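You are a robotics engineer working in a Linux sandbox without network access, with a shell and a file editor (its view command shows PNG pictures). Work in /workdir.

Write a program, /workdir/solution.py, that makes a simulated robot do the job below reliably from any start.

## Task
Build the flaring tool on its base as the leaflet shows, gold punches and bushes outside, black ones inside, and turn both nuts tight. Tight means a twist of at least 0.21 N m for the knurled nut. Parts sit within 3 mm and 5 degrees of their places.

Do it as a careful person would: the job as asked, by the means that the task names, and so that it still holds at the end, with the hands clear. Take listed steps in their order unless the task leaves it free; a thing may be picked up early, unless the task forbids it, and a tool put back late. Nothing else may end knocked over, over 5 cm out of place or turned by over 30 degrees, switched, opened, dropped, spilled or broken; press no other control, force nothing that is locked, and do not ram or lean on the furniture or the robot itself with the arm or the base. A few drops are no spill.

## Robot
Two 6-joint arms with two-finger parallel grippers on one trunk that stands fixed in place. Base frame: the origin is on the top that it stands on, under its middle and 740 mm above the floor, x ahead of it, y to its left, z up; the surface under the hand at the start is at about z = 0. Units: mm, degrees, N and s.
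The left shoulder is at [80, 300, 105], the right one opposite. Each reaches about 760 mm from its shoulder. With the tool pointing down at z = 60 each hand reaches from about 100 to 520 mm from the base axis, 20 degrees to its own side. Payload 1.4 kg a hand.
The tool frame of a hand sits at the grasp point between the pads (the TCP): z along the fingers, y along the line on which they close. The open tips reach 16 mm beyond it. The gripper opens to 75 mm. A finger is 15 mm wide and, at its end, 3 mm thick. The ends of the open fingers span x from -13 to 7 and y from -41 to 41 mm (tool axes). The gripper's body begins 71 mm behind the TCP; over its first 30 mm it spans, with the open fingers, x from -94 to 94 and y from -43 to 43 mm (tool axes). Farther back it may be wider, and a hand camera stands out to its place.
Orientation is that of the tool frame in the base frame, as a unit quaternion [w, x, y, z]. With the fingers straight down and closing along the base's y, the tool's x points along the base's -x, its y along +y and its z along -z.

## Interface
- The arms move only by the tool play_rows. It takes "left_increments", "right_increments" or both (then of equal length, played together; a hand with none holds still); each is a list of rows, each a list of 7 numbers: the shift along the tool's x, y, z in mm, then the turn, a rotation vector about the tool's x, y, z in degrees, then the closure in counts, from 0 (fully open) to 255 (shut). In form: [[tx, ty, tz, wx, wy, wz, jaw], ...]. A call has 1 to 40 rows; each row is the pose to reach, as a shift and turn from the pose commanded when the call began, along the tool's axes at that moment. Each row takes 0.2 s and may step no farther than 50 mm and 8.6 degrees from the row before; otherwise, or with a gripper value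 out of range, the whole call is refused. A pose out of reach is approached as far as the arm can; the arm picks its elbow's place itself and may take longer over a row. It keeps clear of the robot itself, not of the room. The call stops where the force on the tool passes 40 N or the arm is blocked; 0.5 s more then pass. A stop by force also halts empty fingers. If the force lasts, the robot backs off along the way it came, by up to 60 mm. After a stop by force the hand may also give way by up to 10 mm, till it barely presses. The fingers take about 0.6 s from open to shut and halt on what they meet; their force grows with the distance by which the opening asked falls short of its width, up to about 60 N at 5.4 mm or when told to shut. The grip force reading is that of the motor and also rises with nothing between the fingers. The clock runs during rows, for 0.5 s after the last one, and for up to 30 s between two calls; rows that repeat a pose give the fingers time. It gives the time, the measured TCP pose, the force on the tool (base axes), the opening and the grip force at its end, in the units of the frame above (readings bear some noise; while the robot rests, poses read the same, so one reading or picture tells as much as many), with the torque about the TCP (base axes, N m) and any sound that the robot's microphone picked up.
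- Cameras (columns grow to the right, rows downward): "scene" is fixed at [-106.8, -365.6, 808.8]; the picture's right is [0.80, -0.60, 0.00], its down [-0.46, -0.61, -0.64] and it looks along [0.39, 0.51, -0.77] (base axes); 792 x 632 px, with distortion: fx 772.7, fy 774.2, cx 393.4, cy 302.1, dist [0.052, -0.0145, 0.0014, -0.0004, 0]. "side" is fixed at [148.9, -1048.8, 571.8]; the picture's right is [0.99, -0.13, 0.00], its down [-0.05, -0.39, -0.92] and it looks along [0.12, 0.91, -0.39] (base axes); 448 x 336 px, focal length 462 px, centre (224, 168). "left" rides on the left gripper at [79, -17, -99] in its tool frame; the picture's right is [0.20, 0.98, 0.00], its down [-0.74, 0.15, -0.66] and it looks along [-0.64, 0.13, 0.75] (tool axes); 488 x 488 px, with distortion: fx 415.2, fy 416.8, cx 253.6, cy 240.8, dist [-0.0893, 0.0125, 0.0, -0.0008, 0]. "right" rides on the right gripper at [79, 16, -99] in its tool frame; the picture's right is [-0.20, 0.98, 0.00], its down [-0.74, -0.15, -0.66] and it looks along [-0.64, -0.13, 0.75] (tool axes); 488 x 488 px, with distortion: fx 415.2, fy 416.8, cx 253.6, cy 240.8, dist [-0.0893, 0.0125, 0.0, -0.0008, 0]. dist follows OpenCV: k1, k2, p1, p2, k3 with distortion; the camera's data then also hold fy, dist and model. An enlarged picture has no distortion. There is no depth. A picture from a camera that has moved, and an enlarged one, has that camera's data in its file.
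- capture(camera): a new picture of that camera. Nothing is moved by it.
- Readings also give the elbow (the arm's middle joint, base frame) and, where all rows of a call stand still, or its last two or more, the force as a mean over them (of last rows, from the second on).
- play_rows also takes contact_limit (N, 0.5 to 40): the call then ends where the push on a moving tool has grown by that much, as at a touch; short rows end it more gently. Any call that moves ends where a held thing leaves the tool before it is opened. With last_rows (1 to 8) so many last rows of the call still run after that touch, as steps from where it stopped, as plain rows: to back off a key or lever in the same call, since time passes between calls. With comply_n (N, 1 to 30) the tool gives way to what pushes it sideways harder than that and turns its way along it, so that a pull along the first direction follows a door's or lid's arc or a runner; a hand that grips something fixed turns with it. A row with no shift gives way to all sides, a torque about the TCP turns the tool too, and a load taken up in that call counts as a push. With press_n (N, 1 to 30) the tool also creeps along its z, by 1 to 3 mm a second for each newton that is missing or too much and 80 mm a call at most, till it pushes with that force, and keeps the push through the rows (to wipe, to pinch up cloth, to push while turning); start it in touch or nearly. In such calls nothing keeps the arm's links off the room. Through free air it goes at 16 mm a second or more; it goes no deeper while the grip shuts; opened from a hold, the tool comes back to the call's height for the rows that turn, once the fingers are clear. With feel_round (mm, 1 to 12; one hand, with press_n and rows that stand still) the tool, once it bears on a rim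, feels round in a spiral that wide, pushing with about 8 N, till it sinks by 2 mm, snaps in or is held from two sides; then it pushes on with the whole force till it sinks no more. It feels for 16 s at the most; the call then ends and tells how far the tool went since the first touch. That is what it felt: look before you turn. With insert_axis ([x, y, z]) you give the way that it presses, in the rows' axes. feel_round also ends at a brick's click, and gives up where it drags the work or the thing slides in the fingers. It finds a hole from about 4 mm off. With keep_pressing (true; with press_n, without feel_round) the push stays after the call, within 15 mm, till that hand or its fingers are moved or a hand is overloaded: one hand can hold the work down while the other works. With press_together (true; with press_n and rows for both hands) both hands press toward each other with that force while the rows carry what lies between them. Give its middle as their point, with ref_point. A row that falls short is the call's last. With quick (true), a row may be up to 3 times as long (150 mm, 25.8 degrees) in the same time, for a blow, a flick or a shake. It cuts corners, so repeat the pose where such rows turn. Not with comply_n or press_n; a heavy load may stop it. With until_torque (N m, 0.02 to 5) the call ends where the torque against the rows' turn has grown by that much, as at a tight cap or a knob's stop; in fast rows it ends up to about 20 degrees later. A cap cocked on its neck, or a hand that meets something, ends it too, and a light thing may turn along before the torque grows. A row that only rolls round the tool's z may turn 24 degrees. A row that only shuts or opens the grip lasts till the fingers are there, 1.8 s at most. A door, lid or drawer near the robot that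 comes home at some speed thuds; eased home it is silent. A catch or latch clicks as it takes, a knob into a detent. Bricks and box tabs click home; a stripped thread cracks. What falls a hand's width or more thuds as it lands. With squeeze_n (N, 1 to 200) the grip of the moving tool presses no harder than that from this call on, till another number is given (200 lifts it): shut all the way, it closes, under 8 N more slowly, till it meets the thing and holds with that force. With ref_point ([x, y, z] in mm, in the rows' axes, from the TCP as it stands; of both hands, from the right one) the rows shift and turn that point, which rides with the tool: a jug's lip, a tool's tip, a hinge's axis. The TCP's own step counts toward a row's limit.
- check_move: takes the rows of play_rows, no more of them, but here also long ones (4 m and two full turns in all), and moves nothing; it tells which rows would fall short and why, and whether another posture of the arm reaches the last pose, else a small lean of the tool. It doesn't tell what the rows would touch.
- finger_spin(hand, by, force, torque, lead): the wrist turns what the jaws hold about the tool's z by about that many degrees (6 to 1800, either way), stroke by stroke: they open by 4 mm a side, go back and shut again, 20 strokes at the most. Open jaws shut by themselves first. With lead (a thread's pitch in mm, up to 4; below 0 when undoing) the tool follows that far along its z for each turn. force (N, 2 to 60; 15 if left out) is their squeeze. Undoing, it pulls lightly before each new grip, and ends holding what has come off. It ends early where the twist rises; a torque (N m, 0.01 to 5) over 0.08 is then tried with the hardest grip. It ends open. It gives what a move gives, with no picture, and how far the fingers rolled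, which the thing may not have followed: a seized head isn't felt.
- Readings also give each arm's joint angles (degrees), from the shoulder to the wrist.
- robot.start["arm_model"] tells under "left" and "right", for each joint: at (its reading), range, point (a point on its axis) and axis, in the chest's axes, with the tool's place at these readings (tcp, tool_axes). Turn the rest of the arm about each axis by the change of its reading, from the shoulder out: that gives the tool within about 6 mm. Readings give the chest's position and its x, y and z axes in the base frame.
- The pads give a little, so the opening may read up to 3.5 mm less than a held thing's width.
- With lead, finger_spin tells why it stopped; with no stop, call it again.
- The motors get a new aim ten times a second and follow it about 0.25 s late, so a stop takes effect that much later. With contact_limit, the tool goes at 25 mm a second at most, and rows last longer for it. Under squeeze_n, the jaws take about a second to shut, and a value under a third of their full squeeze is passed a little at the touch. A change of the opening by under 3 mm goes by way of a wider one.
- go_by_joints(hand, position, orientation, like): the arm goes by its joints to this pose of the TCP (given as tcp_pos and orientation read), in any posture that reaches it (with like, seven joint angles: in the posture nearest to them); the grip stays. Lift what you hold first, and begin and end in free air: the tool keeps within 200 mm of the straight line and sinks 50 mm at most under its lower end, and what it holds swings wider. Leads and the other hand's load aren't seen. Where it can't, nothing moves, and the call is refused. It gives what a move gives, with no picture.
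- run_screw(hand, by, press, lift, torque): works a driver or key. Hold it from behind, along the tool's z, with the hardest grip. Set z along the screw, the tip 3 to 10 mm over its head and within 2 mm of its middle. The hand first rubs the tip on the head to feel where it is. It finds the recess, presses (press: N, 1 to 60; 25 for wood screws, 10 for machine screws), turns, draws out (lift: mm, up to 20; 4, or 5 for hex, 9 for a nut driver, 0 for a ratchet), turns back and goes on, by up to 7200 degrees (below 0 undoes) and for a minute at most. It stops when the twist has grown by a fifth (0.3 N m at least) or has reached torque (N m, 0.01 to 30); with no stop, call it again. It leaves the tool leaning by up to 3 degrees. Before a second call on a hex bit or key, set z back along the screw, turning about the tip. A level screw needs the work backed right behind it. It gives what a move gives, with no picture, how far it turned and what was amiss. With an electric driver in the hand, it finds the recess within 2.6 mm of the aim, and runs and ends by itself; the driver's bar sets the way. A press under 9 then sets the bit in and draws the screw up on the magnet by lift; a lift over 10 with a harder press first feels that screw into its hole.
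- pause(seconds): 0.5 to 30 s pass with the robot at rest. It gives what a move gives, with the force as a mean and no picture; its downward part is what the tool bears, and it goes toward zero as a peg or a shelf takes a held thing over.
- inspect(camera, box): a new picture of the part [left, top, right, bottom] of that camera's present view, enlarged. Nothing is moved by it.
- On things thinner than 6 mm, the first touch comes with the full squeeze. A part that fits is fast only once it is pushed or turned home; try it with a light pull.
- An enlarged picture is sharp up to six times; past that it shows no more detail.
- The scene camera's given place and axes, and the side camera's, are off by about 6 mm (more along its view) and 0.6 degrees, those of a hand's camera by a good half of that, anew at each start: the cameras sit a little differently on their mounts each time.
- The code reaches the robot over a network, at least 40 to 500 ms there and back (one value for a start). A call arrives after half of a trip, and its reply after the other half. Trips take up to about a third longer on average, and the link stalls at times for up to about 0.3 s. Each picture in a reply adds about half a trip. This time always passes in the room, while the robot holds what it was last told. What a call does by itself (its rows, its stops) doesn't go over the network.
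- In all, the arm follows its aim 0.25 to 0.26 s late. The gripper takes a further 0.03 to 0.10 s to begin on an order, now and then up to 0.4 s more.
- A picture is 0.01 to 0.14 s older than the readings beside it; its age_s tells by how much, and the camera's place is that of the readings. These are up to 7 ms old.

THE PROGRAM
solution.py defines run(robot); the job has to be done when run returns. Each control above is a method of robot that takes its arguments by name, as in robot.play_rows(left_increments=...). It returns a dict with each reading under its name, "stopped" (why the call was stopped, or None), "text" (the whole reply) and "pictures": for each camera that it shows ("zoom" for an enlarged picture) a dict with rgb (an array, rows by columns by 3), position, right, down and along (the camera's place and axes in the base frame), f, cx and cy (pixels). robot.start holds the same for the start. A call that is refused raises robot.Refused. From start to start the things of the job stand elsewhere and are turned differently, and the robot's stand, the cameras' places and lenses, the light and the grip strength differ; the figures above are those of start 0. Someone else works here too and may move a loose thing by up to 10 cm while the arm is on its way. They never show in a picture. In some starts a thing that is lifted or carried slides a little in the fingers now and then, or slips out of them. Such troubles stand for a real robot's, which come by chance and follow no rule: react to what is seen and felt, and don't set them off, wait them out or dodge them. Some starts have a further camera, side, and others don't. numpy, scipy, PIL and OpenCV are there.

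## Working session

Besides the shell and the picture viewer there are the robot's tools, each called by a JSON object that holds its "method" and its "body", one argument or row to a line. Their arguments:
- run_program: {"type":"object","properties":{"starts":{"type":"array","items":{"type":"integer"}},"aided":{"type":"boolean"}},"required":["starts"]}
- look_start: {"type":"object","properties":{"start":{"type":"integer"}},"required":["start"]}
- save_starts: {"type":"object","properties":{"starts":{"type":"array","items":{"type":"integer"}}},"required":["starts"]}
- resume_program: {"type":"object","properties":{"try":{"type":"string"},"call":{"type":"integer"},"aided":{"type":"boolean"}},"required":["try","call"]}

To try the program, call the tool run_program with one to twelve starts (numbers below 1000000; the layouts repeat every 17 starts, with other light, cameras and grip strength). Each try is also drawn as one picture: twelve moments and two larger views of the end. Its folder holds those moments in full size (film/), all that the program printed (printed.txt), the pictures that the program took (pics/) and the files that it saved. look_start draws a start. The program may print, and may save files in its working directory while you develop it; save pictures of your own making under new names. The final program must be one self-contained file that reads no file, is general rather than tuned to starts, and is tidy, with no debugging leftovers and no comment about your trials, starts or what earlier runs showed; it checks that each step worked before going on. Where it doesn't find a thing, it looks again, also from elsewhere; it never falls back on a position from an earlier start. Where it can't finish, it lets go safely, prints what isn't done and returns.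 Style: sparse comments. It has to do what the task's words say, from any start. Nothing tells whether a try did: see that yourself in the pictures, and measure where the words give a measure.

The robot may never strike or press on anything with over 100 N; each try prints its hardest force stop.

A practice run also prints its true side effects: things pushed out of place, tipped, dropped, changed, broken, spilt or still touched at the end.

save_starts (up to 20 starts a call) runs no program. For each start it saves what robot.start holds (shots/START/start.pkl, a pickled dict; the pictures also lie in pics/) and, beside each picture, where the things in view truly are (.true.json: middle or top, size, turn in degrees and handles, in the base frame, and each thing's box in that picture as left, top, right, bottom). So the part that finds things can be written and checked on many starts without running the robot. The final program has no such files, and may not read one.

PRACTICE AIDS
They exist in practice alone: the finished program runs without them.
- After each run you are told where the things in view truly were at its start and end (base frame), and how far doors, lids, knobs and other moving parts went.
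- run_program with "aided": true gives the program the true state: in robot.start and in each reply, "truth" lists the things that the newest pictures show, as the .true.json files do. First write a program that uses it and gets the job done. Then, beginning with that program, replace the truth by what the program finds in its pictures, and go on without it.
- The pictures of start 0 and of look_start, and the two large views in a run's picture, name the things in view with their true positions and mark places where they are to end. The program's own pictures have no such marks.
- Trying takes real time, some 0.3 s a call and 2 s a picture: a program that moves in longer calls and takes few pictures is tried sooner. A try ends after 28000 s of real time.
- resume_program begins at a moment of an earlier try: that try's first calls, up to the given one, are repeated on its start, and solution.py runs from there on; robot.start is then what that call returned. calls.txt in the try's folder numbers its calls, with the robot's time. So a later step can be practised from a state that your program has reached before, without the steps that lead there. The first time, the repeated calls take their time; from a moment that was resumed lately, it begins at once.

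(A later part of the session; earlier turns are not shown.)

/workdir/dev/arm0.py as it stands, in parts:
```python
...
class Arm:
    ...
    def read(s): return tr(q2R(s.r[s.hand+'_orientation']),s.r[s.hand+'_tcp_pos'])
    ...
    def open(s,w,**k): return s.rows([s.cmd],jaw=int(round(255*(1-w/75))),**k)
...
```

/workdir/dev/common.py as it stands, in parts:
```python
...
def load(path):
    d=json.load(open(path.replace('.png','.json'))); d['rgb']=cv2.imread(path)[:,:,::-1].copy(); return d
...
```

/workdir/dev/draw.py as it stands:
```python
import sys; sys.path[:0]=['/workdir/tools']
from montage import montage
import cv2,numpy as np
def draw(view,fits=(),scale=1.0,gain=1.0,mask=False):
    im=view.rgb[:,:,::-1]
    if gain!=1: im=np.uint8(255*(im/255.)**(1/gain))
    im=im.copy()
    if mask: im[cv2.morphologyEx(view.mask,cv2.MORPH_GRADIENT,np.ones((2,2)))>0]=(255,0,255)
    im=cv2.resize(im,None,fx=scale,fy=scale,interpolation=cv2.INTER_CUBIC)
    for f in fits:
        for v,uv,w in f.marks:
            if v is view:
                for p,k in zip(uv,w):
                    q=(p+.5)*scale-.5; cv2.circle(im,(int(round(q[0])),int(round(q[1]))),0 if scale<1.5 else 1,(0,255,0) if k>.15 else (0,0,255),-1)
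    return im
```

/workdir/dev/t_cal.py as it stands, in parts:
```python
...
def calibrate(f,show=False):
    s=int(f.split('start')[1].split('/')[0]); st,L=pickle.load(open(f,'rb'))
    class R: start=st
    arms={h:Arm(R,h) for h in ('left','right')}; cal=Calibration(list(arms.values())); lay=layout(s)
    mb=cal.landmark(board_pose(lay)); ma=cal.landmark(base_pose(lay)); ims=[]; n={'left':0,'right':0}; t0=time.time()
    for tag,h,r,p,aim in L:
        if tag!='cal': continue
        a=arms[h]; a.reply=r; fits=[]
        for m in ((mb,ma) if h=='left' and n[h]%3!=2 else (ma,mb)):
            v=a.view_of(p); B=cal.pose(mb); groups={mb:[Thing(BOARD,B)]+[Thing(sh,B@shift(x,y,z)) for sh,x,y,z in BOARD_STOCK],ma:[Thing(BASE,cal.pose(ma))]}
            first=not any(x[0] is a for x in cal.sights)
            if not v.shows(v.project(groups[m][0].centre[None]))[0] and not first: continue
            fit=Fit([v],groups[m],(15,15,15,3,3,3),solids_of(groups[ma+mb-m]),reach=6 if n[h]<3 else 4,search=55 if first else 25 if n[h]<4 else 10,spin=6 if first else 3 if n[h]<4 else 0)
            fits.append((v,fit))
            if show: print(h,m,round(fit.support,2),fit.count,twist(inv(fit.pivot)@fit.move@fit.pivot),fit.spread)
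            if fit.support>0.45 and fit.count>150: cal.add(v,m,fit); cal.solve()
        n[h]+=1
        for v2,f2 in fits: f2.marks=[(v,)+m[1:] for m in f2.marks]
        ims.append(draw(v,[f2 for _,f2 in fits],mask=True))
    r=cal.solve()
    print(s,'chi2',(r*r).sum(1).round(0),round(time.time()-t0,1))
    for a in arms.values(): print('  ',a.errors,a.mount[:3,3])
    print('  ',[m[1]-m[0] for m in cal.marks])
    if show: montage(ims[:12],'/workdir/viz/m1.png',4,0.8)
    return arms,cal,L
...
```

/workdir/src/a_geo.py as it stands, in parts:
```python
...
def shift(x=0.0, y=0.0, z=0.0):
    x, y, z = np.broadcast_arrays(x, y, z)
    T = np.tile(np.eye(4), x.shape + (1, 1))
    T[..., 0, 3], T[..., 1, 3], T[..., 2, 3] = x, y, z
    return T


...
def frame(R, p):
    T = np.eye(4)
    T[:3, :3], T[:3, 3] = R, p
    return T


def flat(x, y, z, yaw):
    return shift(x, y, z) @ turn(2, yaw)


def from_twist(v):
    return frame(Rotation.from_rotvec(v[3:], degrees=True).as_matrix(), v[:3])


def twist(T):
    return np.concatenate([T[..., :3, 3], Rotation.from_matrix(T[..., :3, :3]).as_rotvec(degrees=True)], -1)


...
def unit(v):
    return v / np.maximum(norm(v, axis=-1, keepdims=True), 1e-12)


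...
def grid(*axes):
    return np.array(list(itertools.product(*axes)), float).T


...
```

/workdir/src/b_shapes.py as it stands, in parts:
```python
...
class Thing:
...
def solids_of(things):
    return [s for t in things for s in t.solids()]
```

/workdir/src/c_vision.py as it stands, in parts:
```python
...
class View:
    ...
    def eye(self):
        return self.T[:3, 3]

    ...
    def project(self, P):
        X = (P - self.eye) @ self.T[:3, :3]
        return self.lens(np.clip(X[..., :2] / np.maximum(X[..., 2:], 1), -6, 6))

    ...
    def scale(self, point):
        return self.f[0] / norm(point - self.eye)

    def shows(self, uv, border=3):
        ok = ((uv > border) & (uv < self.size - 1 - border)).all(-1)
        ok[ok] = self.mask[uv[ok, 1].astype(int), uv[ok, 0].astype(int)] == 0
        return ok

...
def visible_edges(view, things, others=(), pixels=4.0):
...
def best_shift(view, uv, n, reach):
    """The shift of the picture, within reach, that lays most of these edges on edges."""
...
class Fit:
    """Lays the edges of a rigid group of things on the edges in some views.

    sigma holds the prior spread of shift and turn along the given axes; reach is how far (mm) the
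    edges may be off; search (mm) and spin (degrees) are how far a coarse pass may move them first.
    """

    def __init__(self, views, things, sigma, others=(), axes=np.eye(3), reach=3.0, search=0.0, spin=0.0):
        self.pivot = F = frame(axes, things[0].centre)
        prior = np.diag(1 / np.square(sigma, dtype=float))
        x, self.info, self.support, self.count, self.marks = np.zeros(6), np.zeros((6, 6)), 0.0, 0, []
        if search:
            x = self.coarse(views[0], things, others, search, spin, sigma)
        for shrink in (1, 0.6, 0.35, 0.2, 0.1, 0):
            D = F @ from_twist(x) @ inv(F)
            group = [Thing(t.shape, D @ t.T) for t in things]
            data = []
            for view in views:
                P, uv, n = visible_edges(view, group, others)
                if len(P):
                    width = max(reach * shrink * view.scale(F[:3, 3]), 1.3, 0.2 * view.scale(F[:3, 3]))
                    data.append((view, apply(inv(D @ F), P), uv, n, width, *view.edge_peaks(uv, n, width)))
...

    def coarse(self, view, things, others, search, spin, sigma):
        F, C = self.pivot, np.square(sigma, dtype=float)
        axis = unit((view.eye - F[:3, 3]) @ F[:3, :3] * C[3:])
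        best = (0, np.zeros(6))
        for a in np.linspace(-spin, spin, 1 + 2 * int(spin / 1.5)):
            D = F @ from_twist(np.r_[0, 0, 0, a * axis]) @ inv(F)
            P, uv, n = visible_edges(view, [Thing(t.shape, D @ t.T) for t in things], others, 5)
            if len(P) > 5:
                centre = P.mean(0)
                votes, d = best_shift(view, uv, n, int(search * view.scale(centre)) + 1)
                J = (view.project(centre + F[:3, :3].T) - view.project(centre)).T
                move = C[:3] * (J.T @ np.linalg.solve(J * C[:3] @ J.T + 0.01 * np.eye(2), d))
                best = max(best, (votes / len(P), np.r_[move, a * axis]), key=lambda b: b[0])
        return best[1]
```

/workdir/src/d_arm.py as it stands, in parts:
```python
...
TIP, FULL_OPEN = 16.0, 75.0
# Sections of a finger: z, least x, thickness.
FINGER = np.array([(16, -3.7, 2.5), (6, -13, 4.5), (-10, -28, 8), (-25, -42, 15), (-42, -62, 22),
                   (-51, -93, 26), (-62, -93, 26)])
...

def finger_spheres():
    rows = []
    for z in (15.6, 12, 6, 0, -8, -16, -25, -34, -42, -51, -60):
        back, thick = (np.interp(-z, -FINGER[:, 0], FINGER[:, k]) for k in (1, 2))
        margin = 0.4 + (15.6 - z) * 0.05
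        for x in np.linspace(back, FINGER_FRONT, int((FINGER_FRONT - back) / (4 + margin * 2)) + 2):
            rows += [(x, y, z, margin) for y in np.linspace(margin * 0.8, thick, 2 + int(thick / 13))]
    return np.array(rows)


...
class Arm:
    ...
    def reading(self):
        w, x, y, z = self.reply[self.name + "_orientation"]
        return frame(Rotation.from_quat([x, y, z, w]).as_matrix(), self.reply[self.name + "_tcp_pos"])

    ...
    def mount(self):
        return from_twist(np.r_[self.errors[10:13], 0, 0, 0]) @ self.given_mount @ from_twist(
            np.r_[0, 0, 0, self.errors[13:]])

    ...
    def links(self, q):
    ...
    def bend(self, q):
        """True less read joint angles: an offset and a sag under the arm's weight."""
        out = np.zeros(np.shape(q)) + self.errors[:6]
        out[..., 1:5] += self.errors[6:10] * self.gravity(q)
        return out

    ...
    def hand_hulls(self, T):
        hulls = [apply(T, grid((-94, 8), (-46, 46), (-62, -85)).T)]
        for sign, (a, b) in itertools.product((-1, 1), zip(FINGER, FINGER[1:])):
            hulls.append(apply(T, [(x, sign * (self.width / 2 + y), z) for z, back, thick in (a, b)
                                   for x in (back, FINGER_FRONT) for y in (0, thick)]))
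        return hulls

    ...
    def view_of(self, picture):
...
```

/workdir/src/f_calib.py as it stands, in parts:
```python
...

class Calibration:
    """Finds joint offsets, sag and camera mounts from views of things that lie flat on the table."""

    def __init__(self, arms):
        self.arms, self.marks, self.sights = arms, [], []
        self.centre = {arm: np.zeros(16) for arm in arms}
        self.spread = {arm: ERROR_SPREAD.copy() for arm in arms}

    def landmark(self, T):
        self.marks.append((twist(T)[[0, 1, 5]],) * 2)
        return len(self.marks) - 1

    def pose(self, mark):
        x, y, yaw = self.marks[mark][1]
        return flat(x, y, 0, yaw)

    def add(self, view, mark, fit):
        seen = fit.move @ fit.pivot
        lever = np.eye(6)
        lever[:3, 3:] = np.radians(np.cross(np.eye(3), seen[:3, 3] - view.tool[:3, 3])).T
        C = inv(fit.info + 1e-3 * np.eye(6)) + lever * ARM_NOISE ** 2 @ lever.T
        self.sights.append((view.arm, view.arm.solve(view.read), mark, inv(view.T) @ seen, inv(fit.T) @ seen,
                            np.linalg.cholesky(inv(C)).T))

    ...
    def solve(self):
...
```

View /workdir/viz/m1.png

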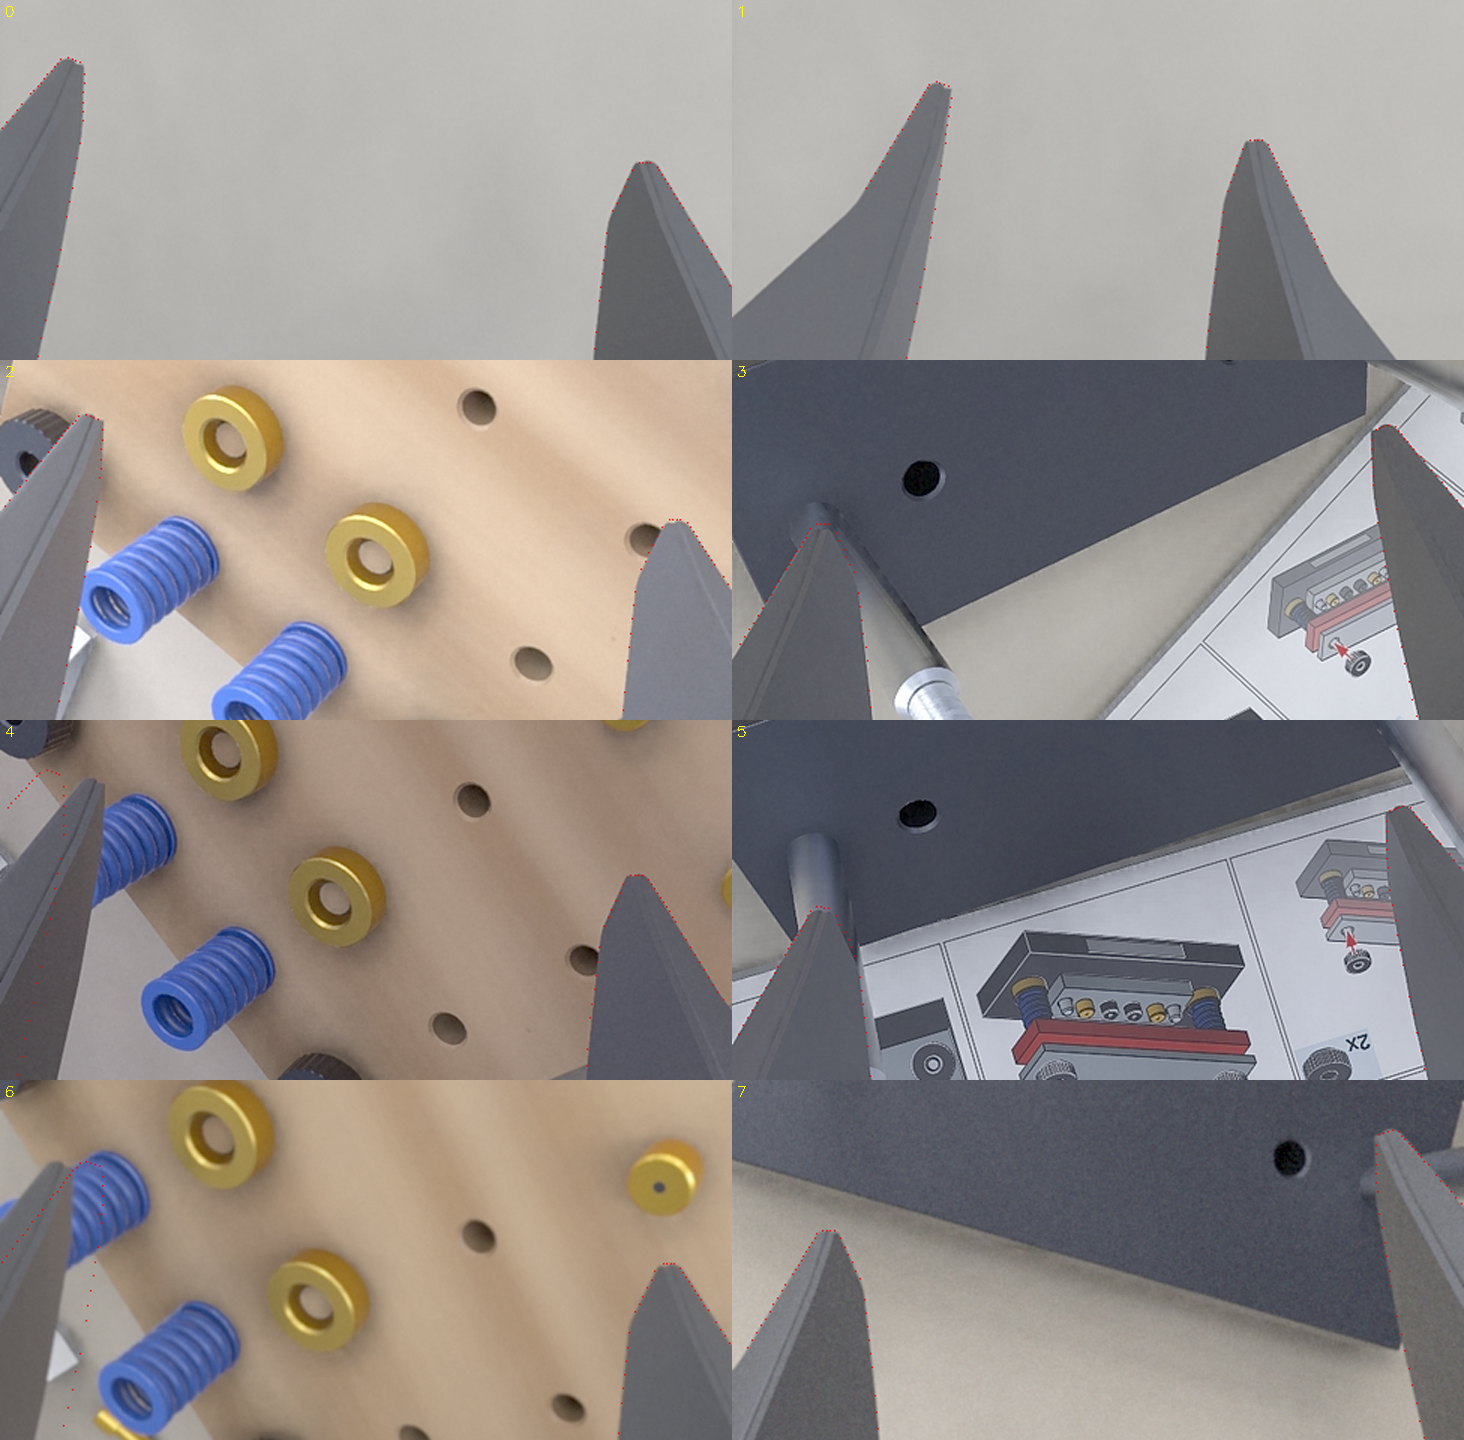

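```bash
cd /workdir/src; python - <<'E'
s=open('c_vision.py').read()
s=s.replace('''    edges may be off; search (mm) and spin (degrees) are how far a coarse pass may move them first.
''','''    edges may be off. With search (mm), a coarse pass first shifts them, from the best of some tries.
''').replace("search=0.0, spin=0.0):","search=0.0, tries=(np.zeros(6),)):").replace("others, search, spin, sigma)\n        for","others, search, tries, sigma)\n        for")
i=s.index("    def coarse(")
s=s[:i]+'''    def coarse(self, view, things, others, search, tries, sigma):
        F, C = self.pivot, np.square(sigma[:3], dtype=float)
        best = (0, np.zeros(6))
        for x in tries:
            D = F @ from_twist(x) @ inv(F)
            P, uv, n = visible_edges(view, [Thing(t.shape, D @ t.T) for t in things], others, 5)
            if len(P) > 5:
                centre = P.mean(0)
                votes, d = best_shift(view, uv, n, int(search * view.scale(centre)) + 1)
                J = (view.project(centre + F[:3, :3].T) - view.project(centre)).T
                move = C * (J.T @ np.linalg.solve(J * C @ J.T + 0.01 * np.eye(2), d))
                best = max(best, (votes / len(P), x + np.r_[move, 0, 0, 0]), key=lambda b: b[0])
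        return best[1]


def spins(axis, most):
    return [np.r_[0, 0, 0, a * unit(axis)] for a in np.linspace(-most, most, 1 + 2 * int(most / 1.5))]
'''
open('c_vision.py','w').write(s)
s=open('f_calib.py').read()
s=s.replace('''class Calibration:''','''class Fingertips:
    """The outline that the two fingers show to their own camera."""
    CORNERS = np.array([(-27.6, 0.8, -10), (-13.1, 0, 6), (-3.4, 0, 16.2), (7, 0, 16), (7.1, 2.8, 16.6), (7, 4.8, 6),
                        (7, 7.4, -9)])
    lo = hi = np.array([0, 0, TIP])
    solids = ()

    def __init__(self, width):
        ends = [(self.CORNERS + (0, width / 2, 0)) * (1, s, 1) for s in (-1, 1)]
        self.sides = [(a, b) for e in ends for a, b in zip(e, e[1:])]

    def outline(self, eye, spacing):
        t = np.linspace(0.15, 0.85, 8)[:, None]
        return (np.concatenate([a + (b - a) * t for a, b in self.sides]),
                np.repeat([unit(b - a) for a, b in self.sides], len(t), 0))


def fit_fingertips(view):
    view.mask[:] = 0
    tips = Thing(Fingertips(view.arm.width), view.tool)
    sight = unit(tips.centre - view.eye) @ view.tool[:3, :3]
    return Fit([view], [tips], (8, 8, 8, 0.01, 0.01, 0.01), axes=view.tool[:3, :3], reach=1.0, search=11,
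               tries=[np.r_[d * sight, 0, 0, 0] for d in np.arange(-18, 19, 1.5)])


class Calibration:''').replace('''    def landmark(self''','''    def set_mount(self, arm, fit):
        arm.errors[10:13] -= twist(inv(fit.pivot) @ fit.move @ fit.pivot)[:3]
        self.centre[arm][10:13], self.spread[arm][10:13] = arm.errors[10:13], 0.05

    def landmark(self''')
open('f_calib.py','w').write(s)
s=open('d_arm.py').read()
s=s.replace('''        return from_twist(np.r_[self.errors[10:13], 0, 0, 0]) @ self.given_mount @ from_twist(
            np.r_[0, 0, 0, self.errors[13:]])''','''        about_tips = shift(z=TIP) @ from_twist(np.r_[0, 0, 0, self.errors[13:]]) @ shift(z=-TIP)
        return about_tips @ shift(*self.errors[10:13]) @ self.given_mount''')
s=s.replace("grid((-94, 8), (-46, 46), (-62, -85))","grid((-94, 8), (-46, 46), (-68, -85))")
open('d_arm.py','w').write(s)
s=open('../dev/t_cal.py').read()
s=s.replace("    for tag,h,r,p,aim in L:\n","""    for tag,h,r,p,aim in L:
        if tag=='tips':
            a=arms[h]; a.reply=r; fit=fit_fingertips(a.view_of(p)); cal.set_mount(a,fit); print('  tips',round(fit.support,2),a.errors[10:13],fit.spread[:3])
    for tag,h,r,p,aim in L:
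""",1).replace("spin=6 if first else 3 if n[h]<4 else 0","tries=spins(v.eye-groups[m][0].centre,6 if first else 3 if n[h]<4 else 0)")
open('../dev/t_cal.py','w').write(s)
E
cd ..; python dev/t_cal.py runs/01[34]*/log.pkl
```

```text
  tips 0.87 [-1.92 -2.24  2.15] [0.15 0.07 0.29]
  tips 0.84 [ 3.33 -0.48 -1.27] [0.16 0.07 0.33]
1 chi2 [ 4. 15.  7.  9. 23. 15.  2.  6. 10.  3. 15. 13.  3.  4. 26. 14.  5. 36.] 4.9
   [ 0.58  0.61 -0.51  0.25  0.22  0.57 -0.    0.02  0.27 -0.08 -1.97 -2.24  2.15 -0.08 -0.42  0.04] [ 77.74 -19.03 -97.13]
   [ 0.59  0.1  -1.1  -0.42  0.74 -2.32  0.04  0.06  0.84  1.13  3.27 -0.48 -1.27 -0.17 -0.3  -0.02] [  82.34   15.6  -101.9 ]
   [array([2.34, 1.94, 0.2 ]), array([3.94, 1.34, 0.72])]
  tips 0.96 [ 4.92 -1.57 -8.64] [0.15 0.07 0.29]
  tips 0.83 [ 2.92 -1.89  3.16] [0.15 0.07 0.31]
13 chi2 [18. 10. 18.  9.  7. 17. 16.  1.  3.  8.  8. 13.  3.  3.  8. 15.  5.  9.] 4.8
   [ 1.2  -0.69  0.22 -0.04  0.68 -2.82  0.06  0.02  0.54  0.74  4.86 -1.56 -8.64 -0.1  -0.15 -0.35] [  82.94  -18.26 -107.07]
   [ 1.01  0.09 -0.96 -1.24  1.04 -1.39  0.04  0.08  0.65  0.32  2.88 -1.88  3.15 -0.39  0.12 -0.28] [ 81.98  14.12 -97.82]
   [array([0.32, 3.47, 0.65]), array([4.9 , 4.91, 1.12])]
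  tips 0.71 [-1.78 -0.79  8.05] [0.17 0.1  0.31]
  tips 0.83 [ 1.66 -1.37 -3.42] [0.17 0.09 0.3 ]
14 chi2 [18. 31. 23. 13. 37. 33. 67. 11. 10. 18. 15. 13.  8.  5.  4.  4.  3.  6.  2. 12.  5.] 5.8
   [-0.37  0.11  1.39  1.87  0.76  4.28 -0.06 -0.14  0.23  0.23 -1.82 -0.78  8.04 -0.76 -0.46 -0.44] [ 77.97 -18.98 -90.98]
   [-0.73  0.08  0.31  2.92 -0.16 -0.11  0.07 -0.    0.7   0.63  1.63 -1.37 -3.43 -0.03 -0.33 -0.19] [  81.77   14.52 -103.7 ]
   [array([-10.71,  -0.77,  -0.25]), array([-10.35,  -0.1 ,   0.12])]
  tips 0.96 [ 3.65 -2.74 -2.93] [0.15 0.08 0.27]
  tips 0.98 [ 3.25 -0.54  0.02] [0.14 0.07 0.28]
15 chi2 [ 5. 12.  2.  9.  5.  7.  5.  5. 72. 14.  5. 27. 49.  6.  8.  2.  3.] 4.8
   [-0.92 -0.61  0.14  0.19 -0.93  0.48  0.04  0.04 -0.47 -0.22  3.62 -2.74 -2.93 -0.25 -0.29  0.09] [  83.22  -19.91 -102.46]
   [-0.53 -0.93  0.69  1.41  0.26 -1.63  0.13 -0.01  0.24  0.33  3.23 -0.52  0.02  0.23 -0.35 -1.03] [  82.5    15.01 -100.01]
   [array([-0.48, -2.02, -0.61]), array([-1.92, -3.2 , -0.89])]
  tips 0.81 [-1.17 -1.02 -0.44] [0.17 0.09 0.3 ]
  tips 0.88 [0.17 3.22 2.19] [0.17 0.07 0.3 ]
3 chi2 [19.  9. 12. 31. 27.  7. 18.  2. 19. 13. 10. 23.  9. 21.  4.  8.  9.  6.] 4.9
   [-0.65 -0.22  1.26  0.42 -2.45  0.02 -0.02 -0.13  0.38  0.69 -1.23 -1.02 -0.45 -0.04 -0.91  0.06] [ 79.41 -17.44 -98.93]
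   [-0.92  1.61 -1.03  2.26 -1.5   0.46 -0.04  0.03  1.15  1.4   0.11  3.22  2.18  0.08 -0.38 -0.04] [ 79.24  19.22 -98.35]
   [array([-3.79,  1.54, -0.14]), array([-3.51,  0.99, -0.55])]
  tips 0.93 [ 3.31 -1.29  2.98] [0.16 0.08 0.25]
  tips 0.72 [ 1.72 -0.69  3.09] [0.16 0.1  0.32]
4 chi2 [ 8.  6.  0. 12. 11.  7.  5.  6.  4. 10. 40. 11.  6. 14.  2. 34.] 4.5
   [-1.08 -0.   -0.05 -1.   -0.67 -1.61  0.03  0.01  0.37  0.01  3.28 -1.28  2.97 -0.01 -0.01 -0.21] [ 82.3  -18.1  -96.76]
   [-0.24  0.95 -0.92  2.    2.11 -3.86 -0.03  0.06  0.5   0.64  1.68 -0.7   3.08  0.11  0.11  0.24] [ 79.98  15.87 -97.71]
   [array([ 1.04, -5.68, -0.98]), array([-2.51, -8.73, -0.73])]
  tips 0.95 [-1.43 -0.6   1.62] [0.14 0.07 0.26]
  tips 0.95 [ 3.7   2.11 -0.09] [0.15 0.07 0.29]
9 chi2 [ 9. 11.  2.  4. 16. 18.  3.  5. 11.  4.  7.  5.  3.  4. 21.  5.  6.  4.  7.  8.  5.  7.  3.] 7.4
   [ 0.15 -0.97  0.7  -1.59  0.8  -0.    0.06 -0.02  0.31  0.47 -1.48 -0.6   1.61  0.03 -0.52 -0.08] [ 78.89 -17.14 -97.61]
   [ 0.    0.76 -0.73  0.07  1.42  0.93  0.01  0.    0.85  0.42  3.66  2.11 -0.1   0.32  0.01  0.07] [  83.21   18.89 -101.03]
   [array([ 3.97, -2.09,  0.03]), array([ 3.76, -0.98,  0.34])]
```

```bash
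cd /workdir; cat > /tmp/a.py <<'E'
import sys; sys.path[:0]=['/workdir/dev','/workdir/src']
from t_cal import *
import io,contextlib
out=[]
for f in sorted(glob.glob('runs/01[34]*/log.pkl')):
    with contextlib.redirect_stdout(io.StringIO()): arms,cal,L=calibrate(f)
    # refit all with final calibration
    cal.sights=[]; extra=[]; prev={h:None for h in arms}
    for tag,h,r,p,aim in L:
        if tag=='scene': prev={k:a.solve(frame(Rotation.from_quat(np.roll(r[k+'_orientation'],-1)).as_matrix(),r[k+'_tcp_pos'])) for k,a in arms.items()}
        if tag!='cal': continue
        a=arms[h]; a.reply=r; v=a.view_of(p); B=cal.pose(0); groups={0:[Thing(BOARD,B)]+[Thing(sh,B@shift(x,y,z)) for sh,x,y,z in BOARD_STOCK],1:[Thing(BASE,cal.pose(1))]}
        q=a.solve(v.read)
        for m in (0,1):
            if not v.shows(v.project(groups[m][0].centre[None]))[0]: continue
            fit=Fit([v],groups[m],(15,15,15,3,3,3),solids_of(groups[1-m]),reach=3,search=6)
            if fit.support>0.45 and fit.count>150: cal.add(v,m,fit); extra.append((np.sign(q-prev[h]),q-a.solve(aim),q-a.solve(a.reading()),p['age_s']))
        prev[h]=q
    r=cal.solve(); print(f,(r*r).sum(1).round(0))
    for a in arms.values(): a.robot=None
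    out.append((arms,cal,extra))
pickle.dump(out,open('/tmp/cal.pkl','wb'))
E
python /tmp/a.py
cat > /tmp/b.py <<'E'
import sys; sys.path[:0]=['/workdir/dev','/workdir/src']
from t_cal import *
from scipy.optimize import least_squares
D=pickle.load(open('/tmp/cal.pkl','rb'))
def fitall(name,n,sig,apply_extra):
    tot=0;N=0;X=[];ev=0
    for arms,cal,extra in D:
        A=list(arms.values())
        def res(x):
            marks=x[32:38].reshape(2,3); out=[]
            for k,a in enumerate(A):
                a.errors=x[16*k:16*k+16]; idx=[i for i,s in enumerate(cal.sights) if s[0] is a]
                q,mark,seen,offset,weight=map(np.array,zip(*[cal.sights[i][1:] for i in idx])); ex=[np.array(e) for e in zip(*[extra[i] for i in idx])]
                T=flat(*marks[mark,:2].T,0,marks[mark,2])@offset
                C=apply_extra(a,q+a.bend(q),x[38+n*k:38+n*k+n],ex,mark)
                d=twist(inv(C@seen)@T); out.append((weight@d[...,None]).ravel())
            c=np.r_[cal.centre[A[0]],cal.centre[A[1]],cal.marks[0][0],cal.marks[1][0],np.zeros(2*n)]; s=np.r_[cal.spread[A[0]],cal.spread[A[1]],15,15,2,15,15,2,[sig]*(2*n)]
            return np.r_[np.concatenate(out),(x-c)/s]
        x0=np.r_[cal.centre[A[0]],cal.centre[A[1]],cal.marks[0][1],cal.marks[1][1],np.zeros(2*n)]
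        r=least_squares(res,x0,max_nfev=8); tot+=2*r.cost; N+=len(cal.sights)*6; X+=list(r.x[38:].reshape(2,n))
        s=np.r_[cal.spread[A[0]],cal.spread[A[1]],15,15,2,15,15,2,[sig]*(2*n)]; ev+=2*r.cost+np.linalg.slogdet((r.jac*s).T@(r.jac*s))[1]
    print(name,round(tot),N,'ev',round(ev),np.mean(X,0),np.std(X,0))
cam=lambda a,q:a.links(q)[-1]@a.mount
fitall('none',0,1,lambda a,q,p,e,m:cam(a,q))
fitall('mount',3,2,lambda a,q,p,e,m:a.links(q)[-1]@shift(*p)@a.mount)
fitall('backlash dir',6,0.2,lambda a,q,p,e,m:cam(a,q+p*e[0]))
fitall('track err',6,0.5,lambda a,q,p,e,m:cam(a,q+p*e[1]))
fitall('moving',1,2,lambda a,q,p,e,m:cam(a,q+p*e[2]*e[3][:,None]*10))
fitall('gain',6,0.5,lambda a,q,p,e,m:cam(a,q+p*(q-(0,10,80,70,0,0))/50))
fitall('base',6,1,lambda a,q,p,e,m:shift(*a.axis)@from_twist(p*(2,2,2,.3,.3,0))@shift(*-a.axis)@cam(a,q))
fitall('markz',1,2,lambda a,q,p,e,m:shift(z=p[0]*(m-.5))@cam(a,q))
fitall('tooltilt',3,0.5,lambda a,q,p,e,m:a.links(q)[-1]@shift(z=-100)@from_twist(np.r_[0,0,0,p])@shift(z=100)@a.mount)
fitall('sin',12,0.4,lambda a,q,p,e,m:cam(a,q+p[:6]*np.sin(np.radians(q))+p[6:]*np.cos(np.radians(q))))
fitall('sin2',12,0.3,lambda a,q,p,e,m:cam(a,q+p[:6]*np.sin(np.radians(2*q))+p[6:]*np.cos(np.radians(2*q))))
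E
python /tmp/b.py
```

```text
runs/013_start1/log.pkl [ 4. 15.  6.  9. 23. 15.  2.  6. 11.  4. 11. 11.  3.  4. 26. 14.  4. 34.]
runs/014_start13/log.pkl [18. 10. 18.  9.  7. 18. 16.  1.  2.  8.  9. 13.  3.  3.  8. 15.  9.  5.]
runs/014_start14/log.pkl [18. 32. 11. 19. 41. 33. 65. 10.  9. 16. 14. 13.  8.  4.  5.  3.  3.  2.  6.  5. 13.]
runs/014_start15/log.pkl [ 7.  7.  3.  7.  4.  6.  4.  4. 12. 21. 17. 21. 13.  5. 24.  5.  6.]
runs/014_start3/log.pkl [18.  9. 12. 30. 27.  7. 18.  2. 19. 13. 10. 19.  9. 21.  4.  9.  8.  6.]
runs/014_start4/log.pkl [ 8.  6.  0. 12. 11.  6.  5.  6.  4. 10. 41. 10.  6. 14.  2. 31.]
runs/014_start9/log.pkl [ 8. 10.  3.  1. 15. 18.  5.  4. 11.  4.  7.  3.  5.  4. 20.  6.  7.  8.  4.  6.  7.  8.  2.]
none 1547 786 ev 2663 [] []
mount 818 786 ev 2057 [-1.72  0.12 -0.72] [0.5  0.37 0.98]
backlash dir 1262 786 ev 2616 [-0.08 -0.   -0.01 -0.   -0.07 -0.04] [0.07 0.09 0.1  0.07 0.11 0.04]
track err 1324 786 ev 2666 [-0.09 -0.05  0.02  0.06 -0.02  0.06] [0.3  0.28 0.22 0.31 0.26 0.2 ]
moving 1358 786 ev 2497 [-0.77] [2.47]
gain 1446 786 ev 2737 [-0.11  0.14  0.16  0.05 -0.26  0.  ] [0.13 0.16 0.3  0.46 0.23 0.03]
base 1332 786 ev 2501 [ 0.01  0.    0.14 -0.53 -0.86 -0.  ] [0.13 0.61 0.75 0.8  0.71 0.  ]
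markz 1513 786 ev 2651 [-0.16] [1.19]
tooltilt 911 786 ev 2102 [-0.05 -0.75 -0.04] [0.16 0.22 0.11]
sin 1428 786 ev 2712 [-0.02  0.09 -0.06  0.01 -0.23 -0.   -0.09  0.02 -0.11 -0.01  0.06 -0.  ] [0.17 0.08 0.18 0.13 0.2  0.06 0.26 0.12 0.23 0.3  0.24 0.09]
sin2 1341 786 ev 2669 [ 0.03  0.07 -0.05 -0.01 -0.15  0.02 -0.07  0.03  0.08 -0.03  0.07 -0.02] [0.16 0.1  0.16 0.22 0.15 0.14 0.17 0.11 0.2  0.19 0.21 0.08]
```

```bash
cd /workdir; python - <<'E'
s=open('src/f_calib.py').read()
i=s.index("    CORNERS"); j=s.index("    lo = hi")
s=s[:i]+'''    CORNERS = np.array([(-29.3, 0.8, -10.6), (-14.8, 0, 5.4), (-5.1, 0, 15.6), (5.3, 0, 15.4), (5.4, 2.8, 16),
                        (5.3, 4.8, 5.4), (5.3, 7.4, -9.6)])
'''+s[j:]
open('src/f_calib.py','w').write(s)
s=open('src/d_arm.py').read()
i=s.index("FINGER = np"); j=s.index("\n\n\ndef finger_spheres")
s=s[:i]+'''FINGER = np.array([(16, -5, 2.8), (6, -14.5, 4.8), (-10, -29, 7.6), (-25, -43, 14), (-42, -63, 21),
                   (-51, -93, 26), (-62, -93, 26)])
FINGER_FRONT = 5.5'''+s[j:]
open('src/d_arm.py','w').write(s)
E
python /tmp/a.py >/dev/null; python /tmp/b.py; python - <<'E'
import sys; sys.path[:0]=['/workdir/dev','/workdir/src']
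from t_cal import *
D=pickle.load(open('/tmp/cal.pkl','rb'))
E=np.array([a.errors for arms,c,e in D for a in arms.values()]); print(E.mean(0),E.std(0))
print(np.abs(np.array([e[2] for arms,c,ex in D for e in ex])).mean(0))
E
```

```text
none 879 786 ev 1994 [] []
mount 805 786 ev 2043 [-0.04  0.11 -0.29] [0.47 0.38 1.  ]
backlash dir 660 786 ev 2014 [-0.07 -0.02 -0.01 -0.01 -0.03 -0.04] [0.06 0.09 0.07 0.05 0.1  0.04]
track err 735 786 ev 2077 [ 0.02 -0.01  0.06  0.06 -0.1   0.07] [0.28 0.31 0.25 0.19 0.2  0.17]
moving 853 786 ev 1992 [-0.84] [0.93]
gain 803 786 ev 2094 [-0.11  0.09  0.03  0.01 -0.08 -0.  ] [0.13 0.17 0.32 0.39 0.26 0.03]
base 669 786 ev 1838 [ 0.01  0.01 -0.08 -0.68 -0.85  0.  ] [0.14 0.41 0.46 0.83 0.74 0.  ]
markz 847 786 ev 1985 [-0.22] [1.18]
tooltilt 821 786 ev 2011 [-0.05 -0.03 -0.03] [0.16 0.2  0.11]
sin 798 786 ev 2082 [-0.01  0.05  0.    0.03 -0.08  0.    0.01  0.01 -0.01  0.02  0.03  0.02] [0.13 0.07 0.12 0.14 0.22 0.06 0.2  0.15 0.26 0.24 0.17 0.06]
sin2 747 786 ev 2074 [ 0.05  0.03  0.01  0.03 -0.07  0.03 -0.01  0.01  0.03 -0.04  0.04 -0.01] [0.09 0.08 0.16 0.17 0.15 0.11 0.16 0.13 0.16 0.19 0.14 0.06]
[-0.19  0.07  0.04  0.48  0.16 -0.6   0.03 -0.    0.34  0.11 -0.11 -0.7  -0.14 -0.1  -0.09 -0.09] [0.7  0.6  0.87 1.4  1.2  1.96 0.03 0.06 0.25 0.47 2.28 1.53 3.77 0.23 0.28 0.23]
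[0.09 0.14 0.21 0.15 0.08 0.12]
```

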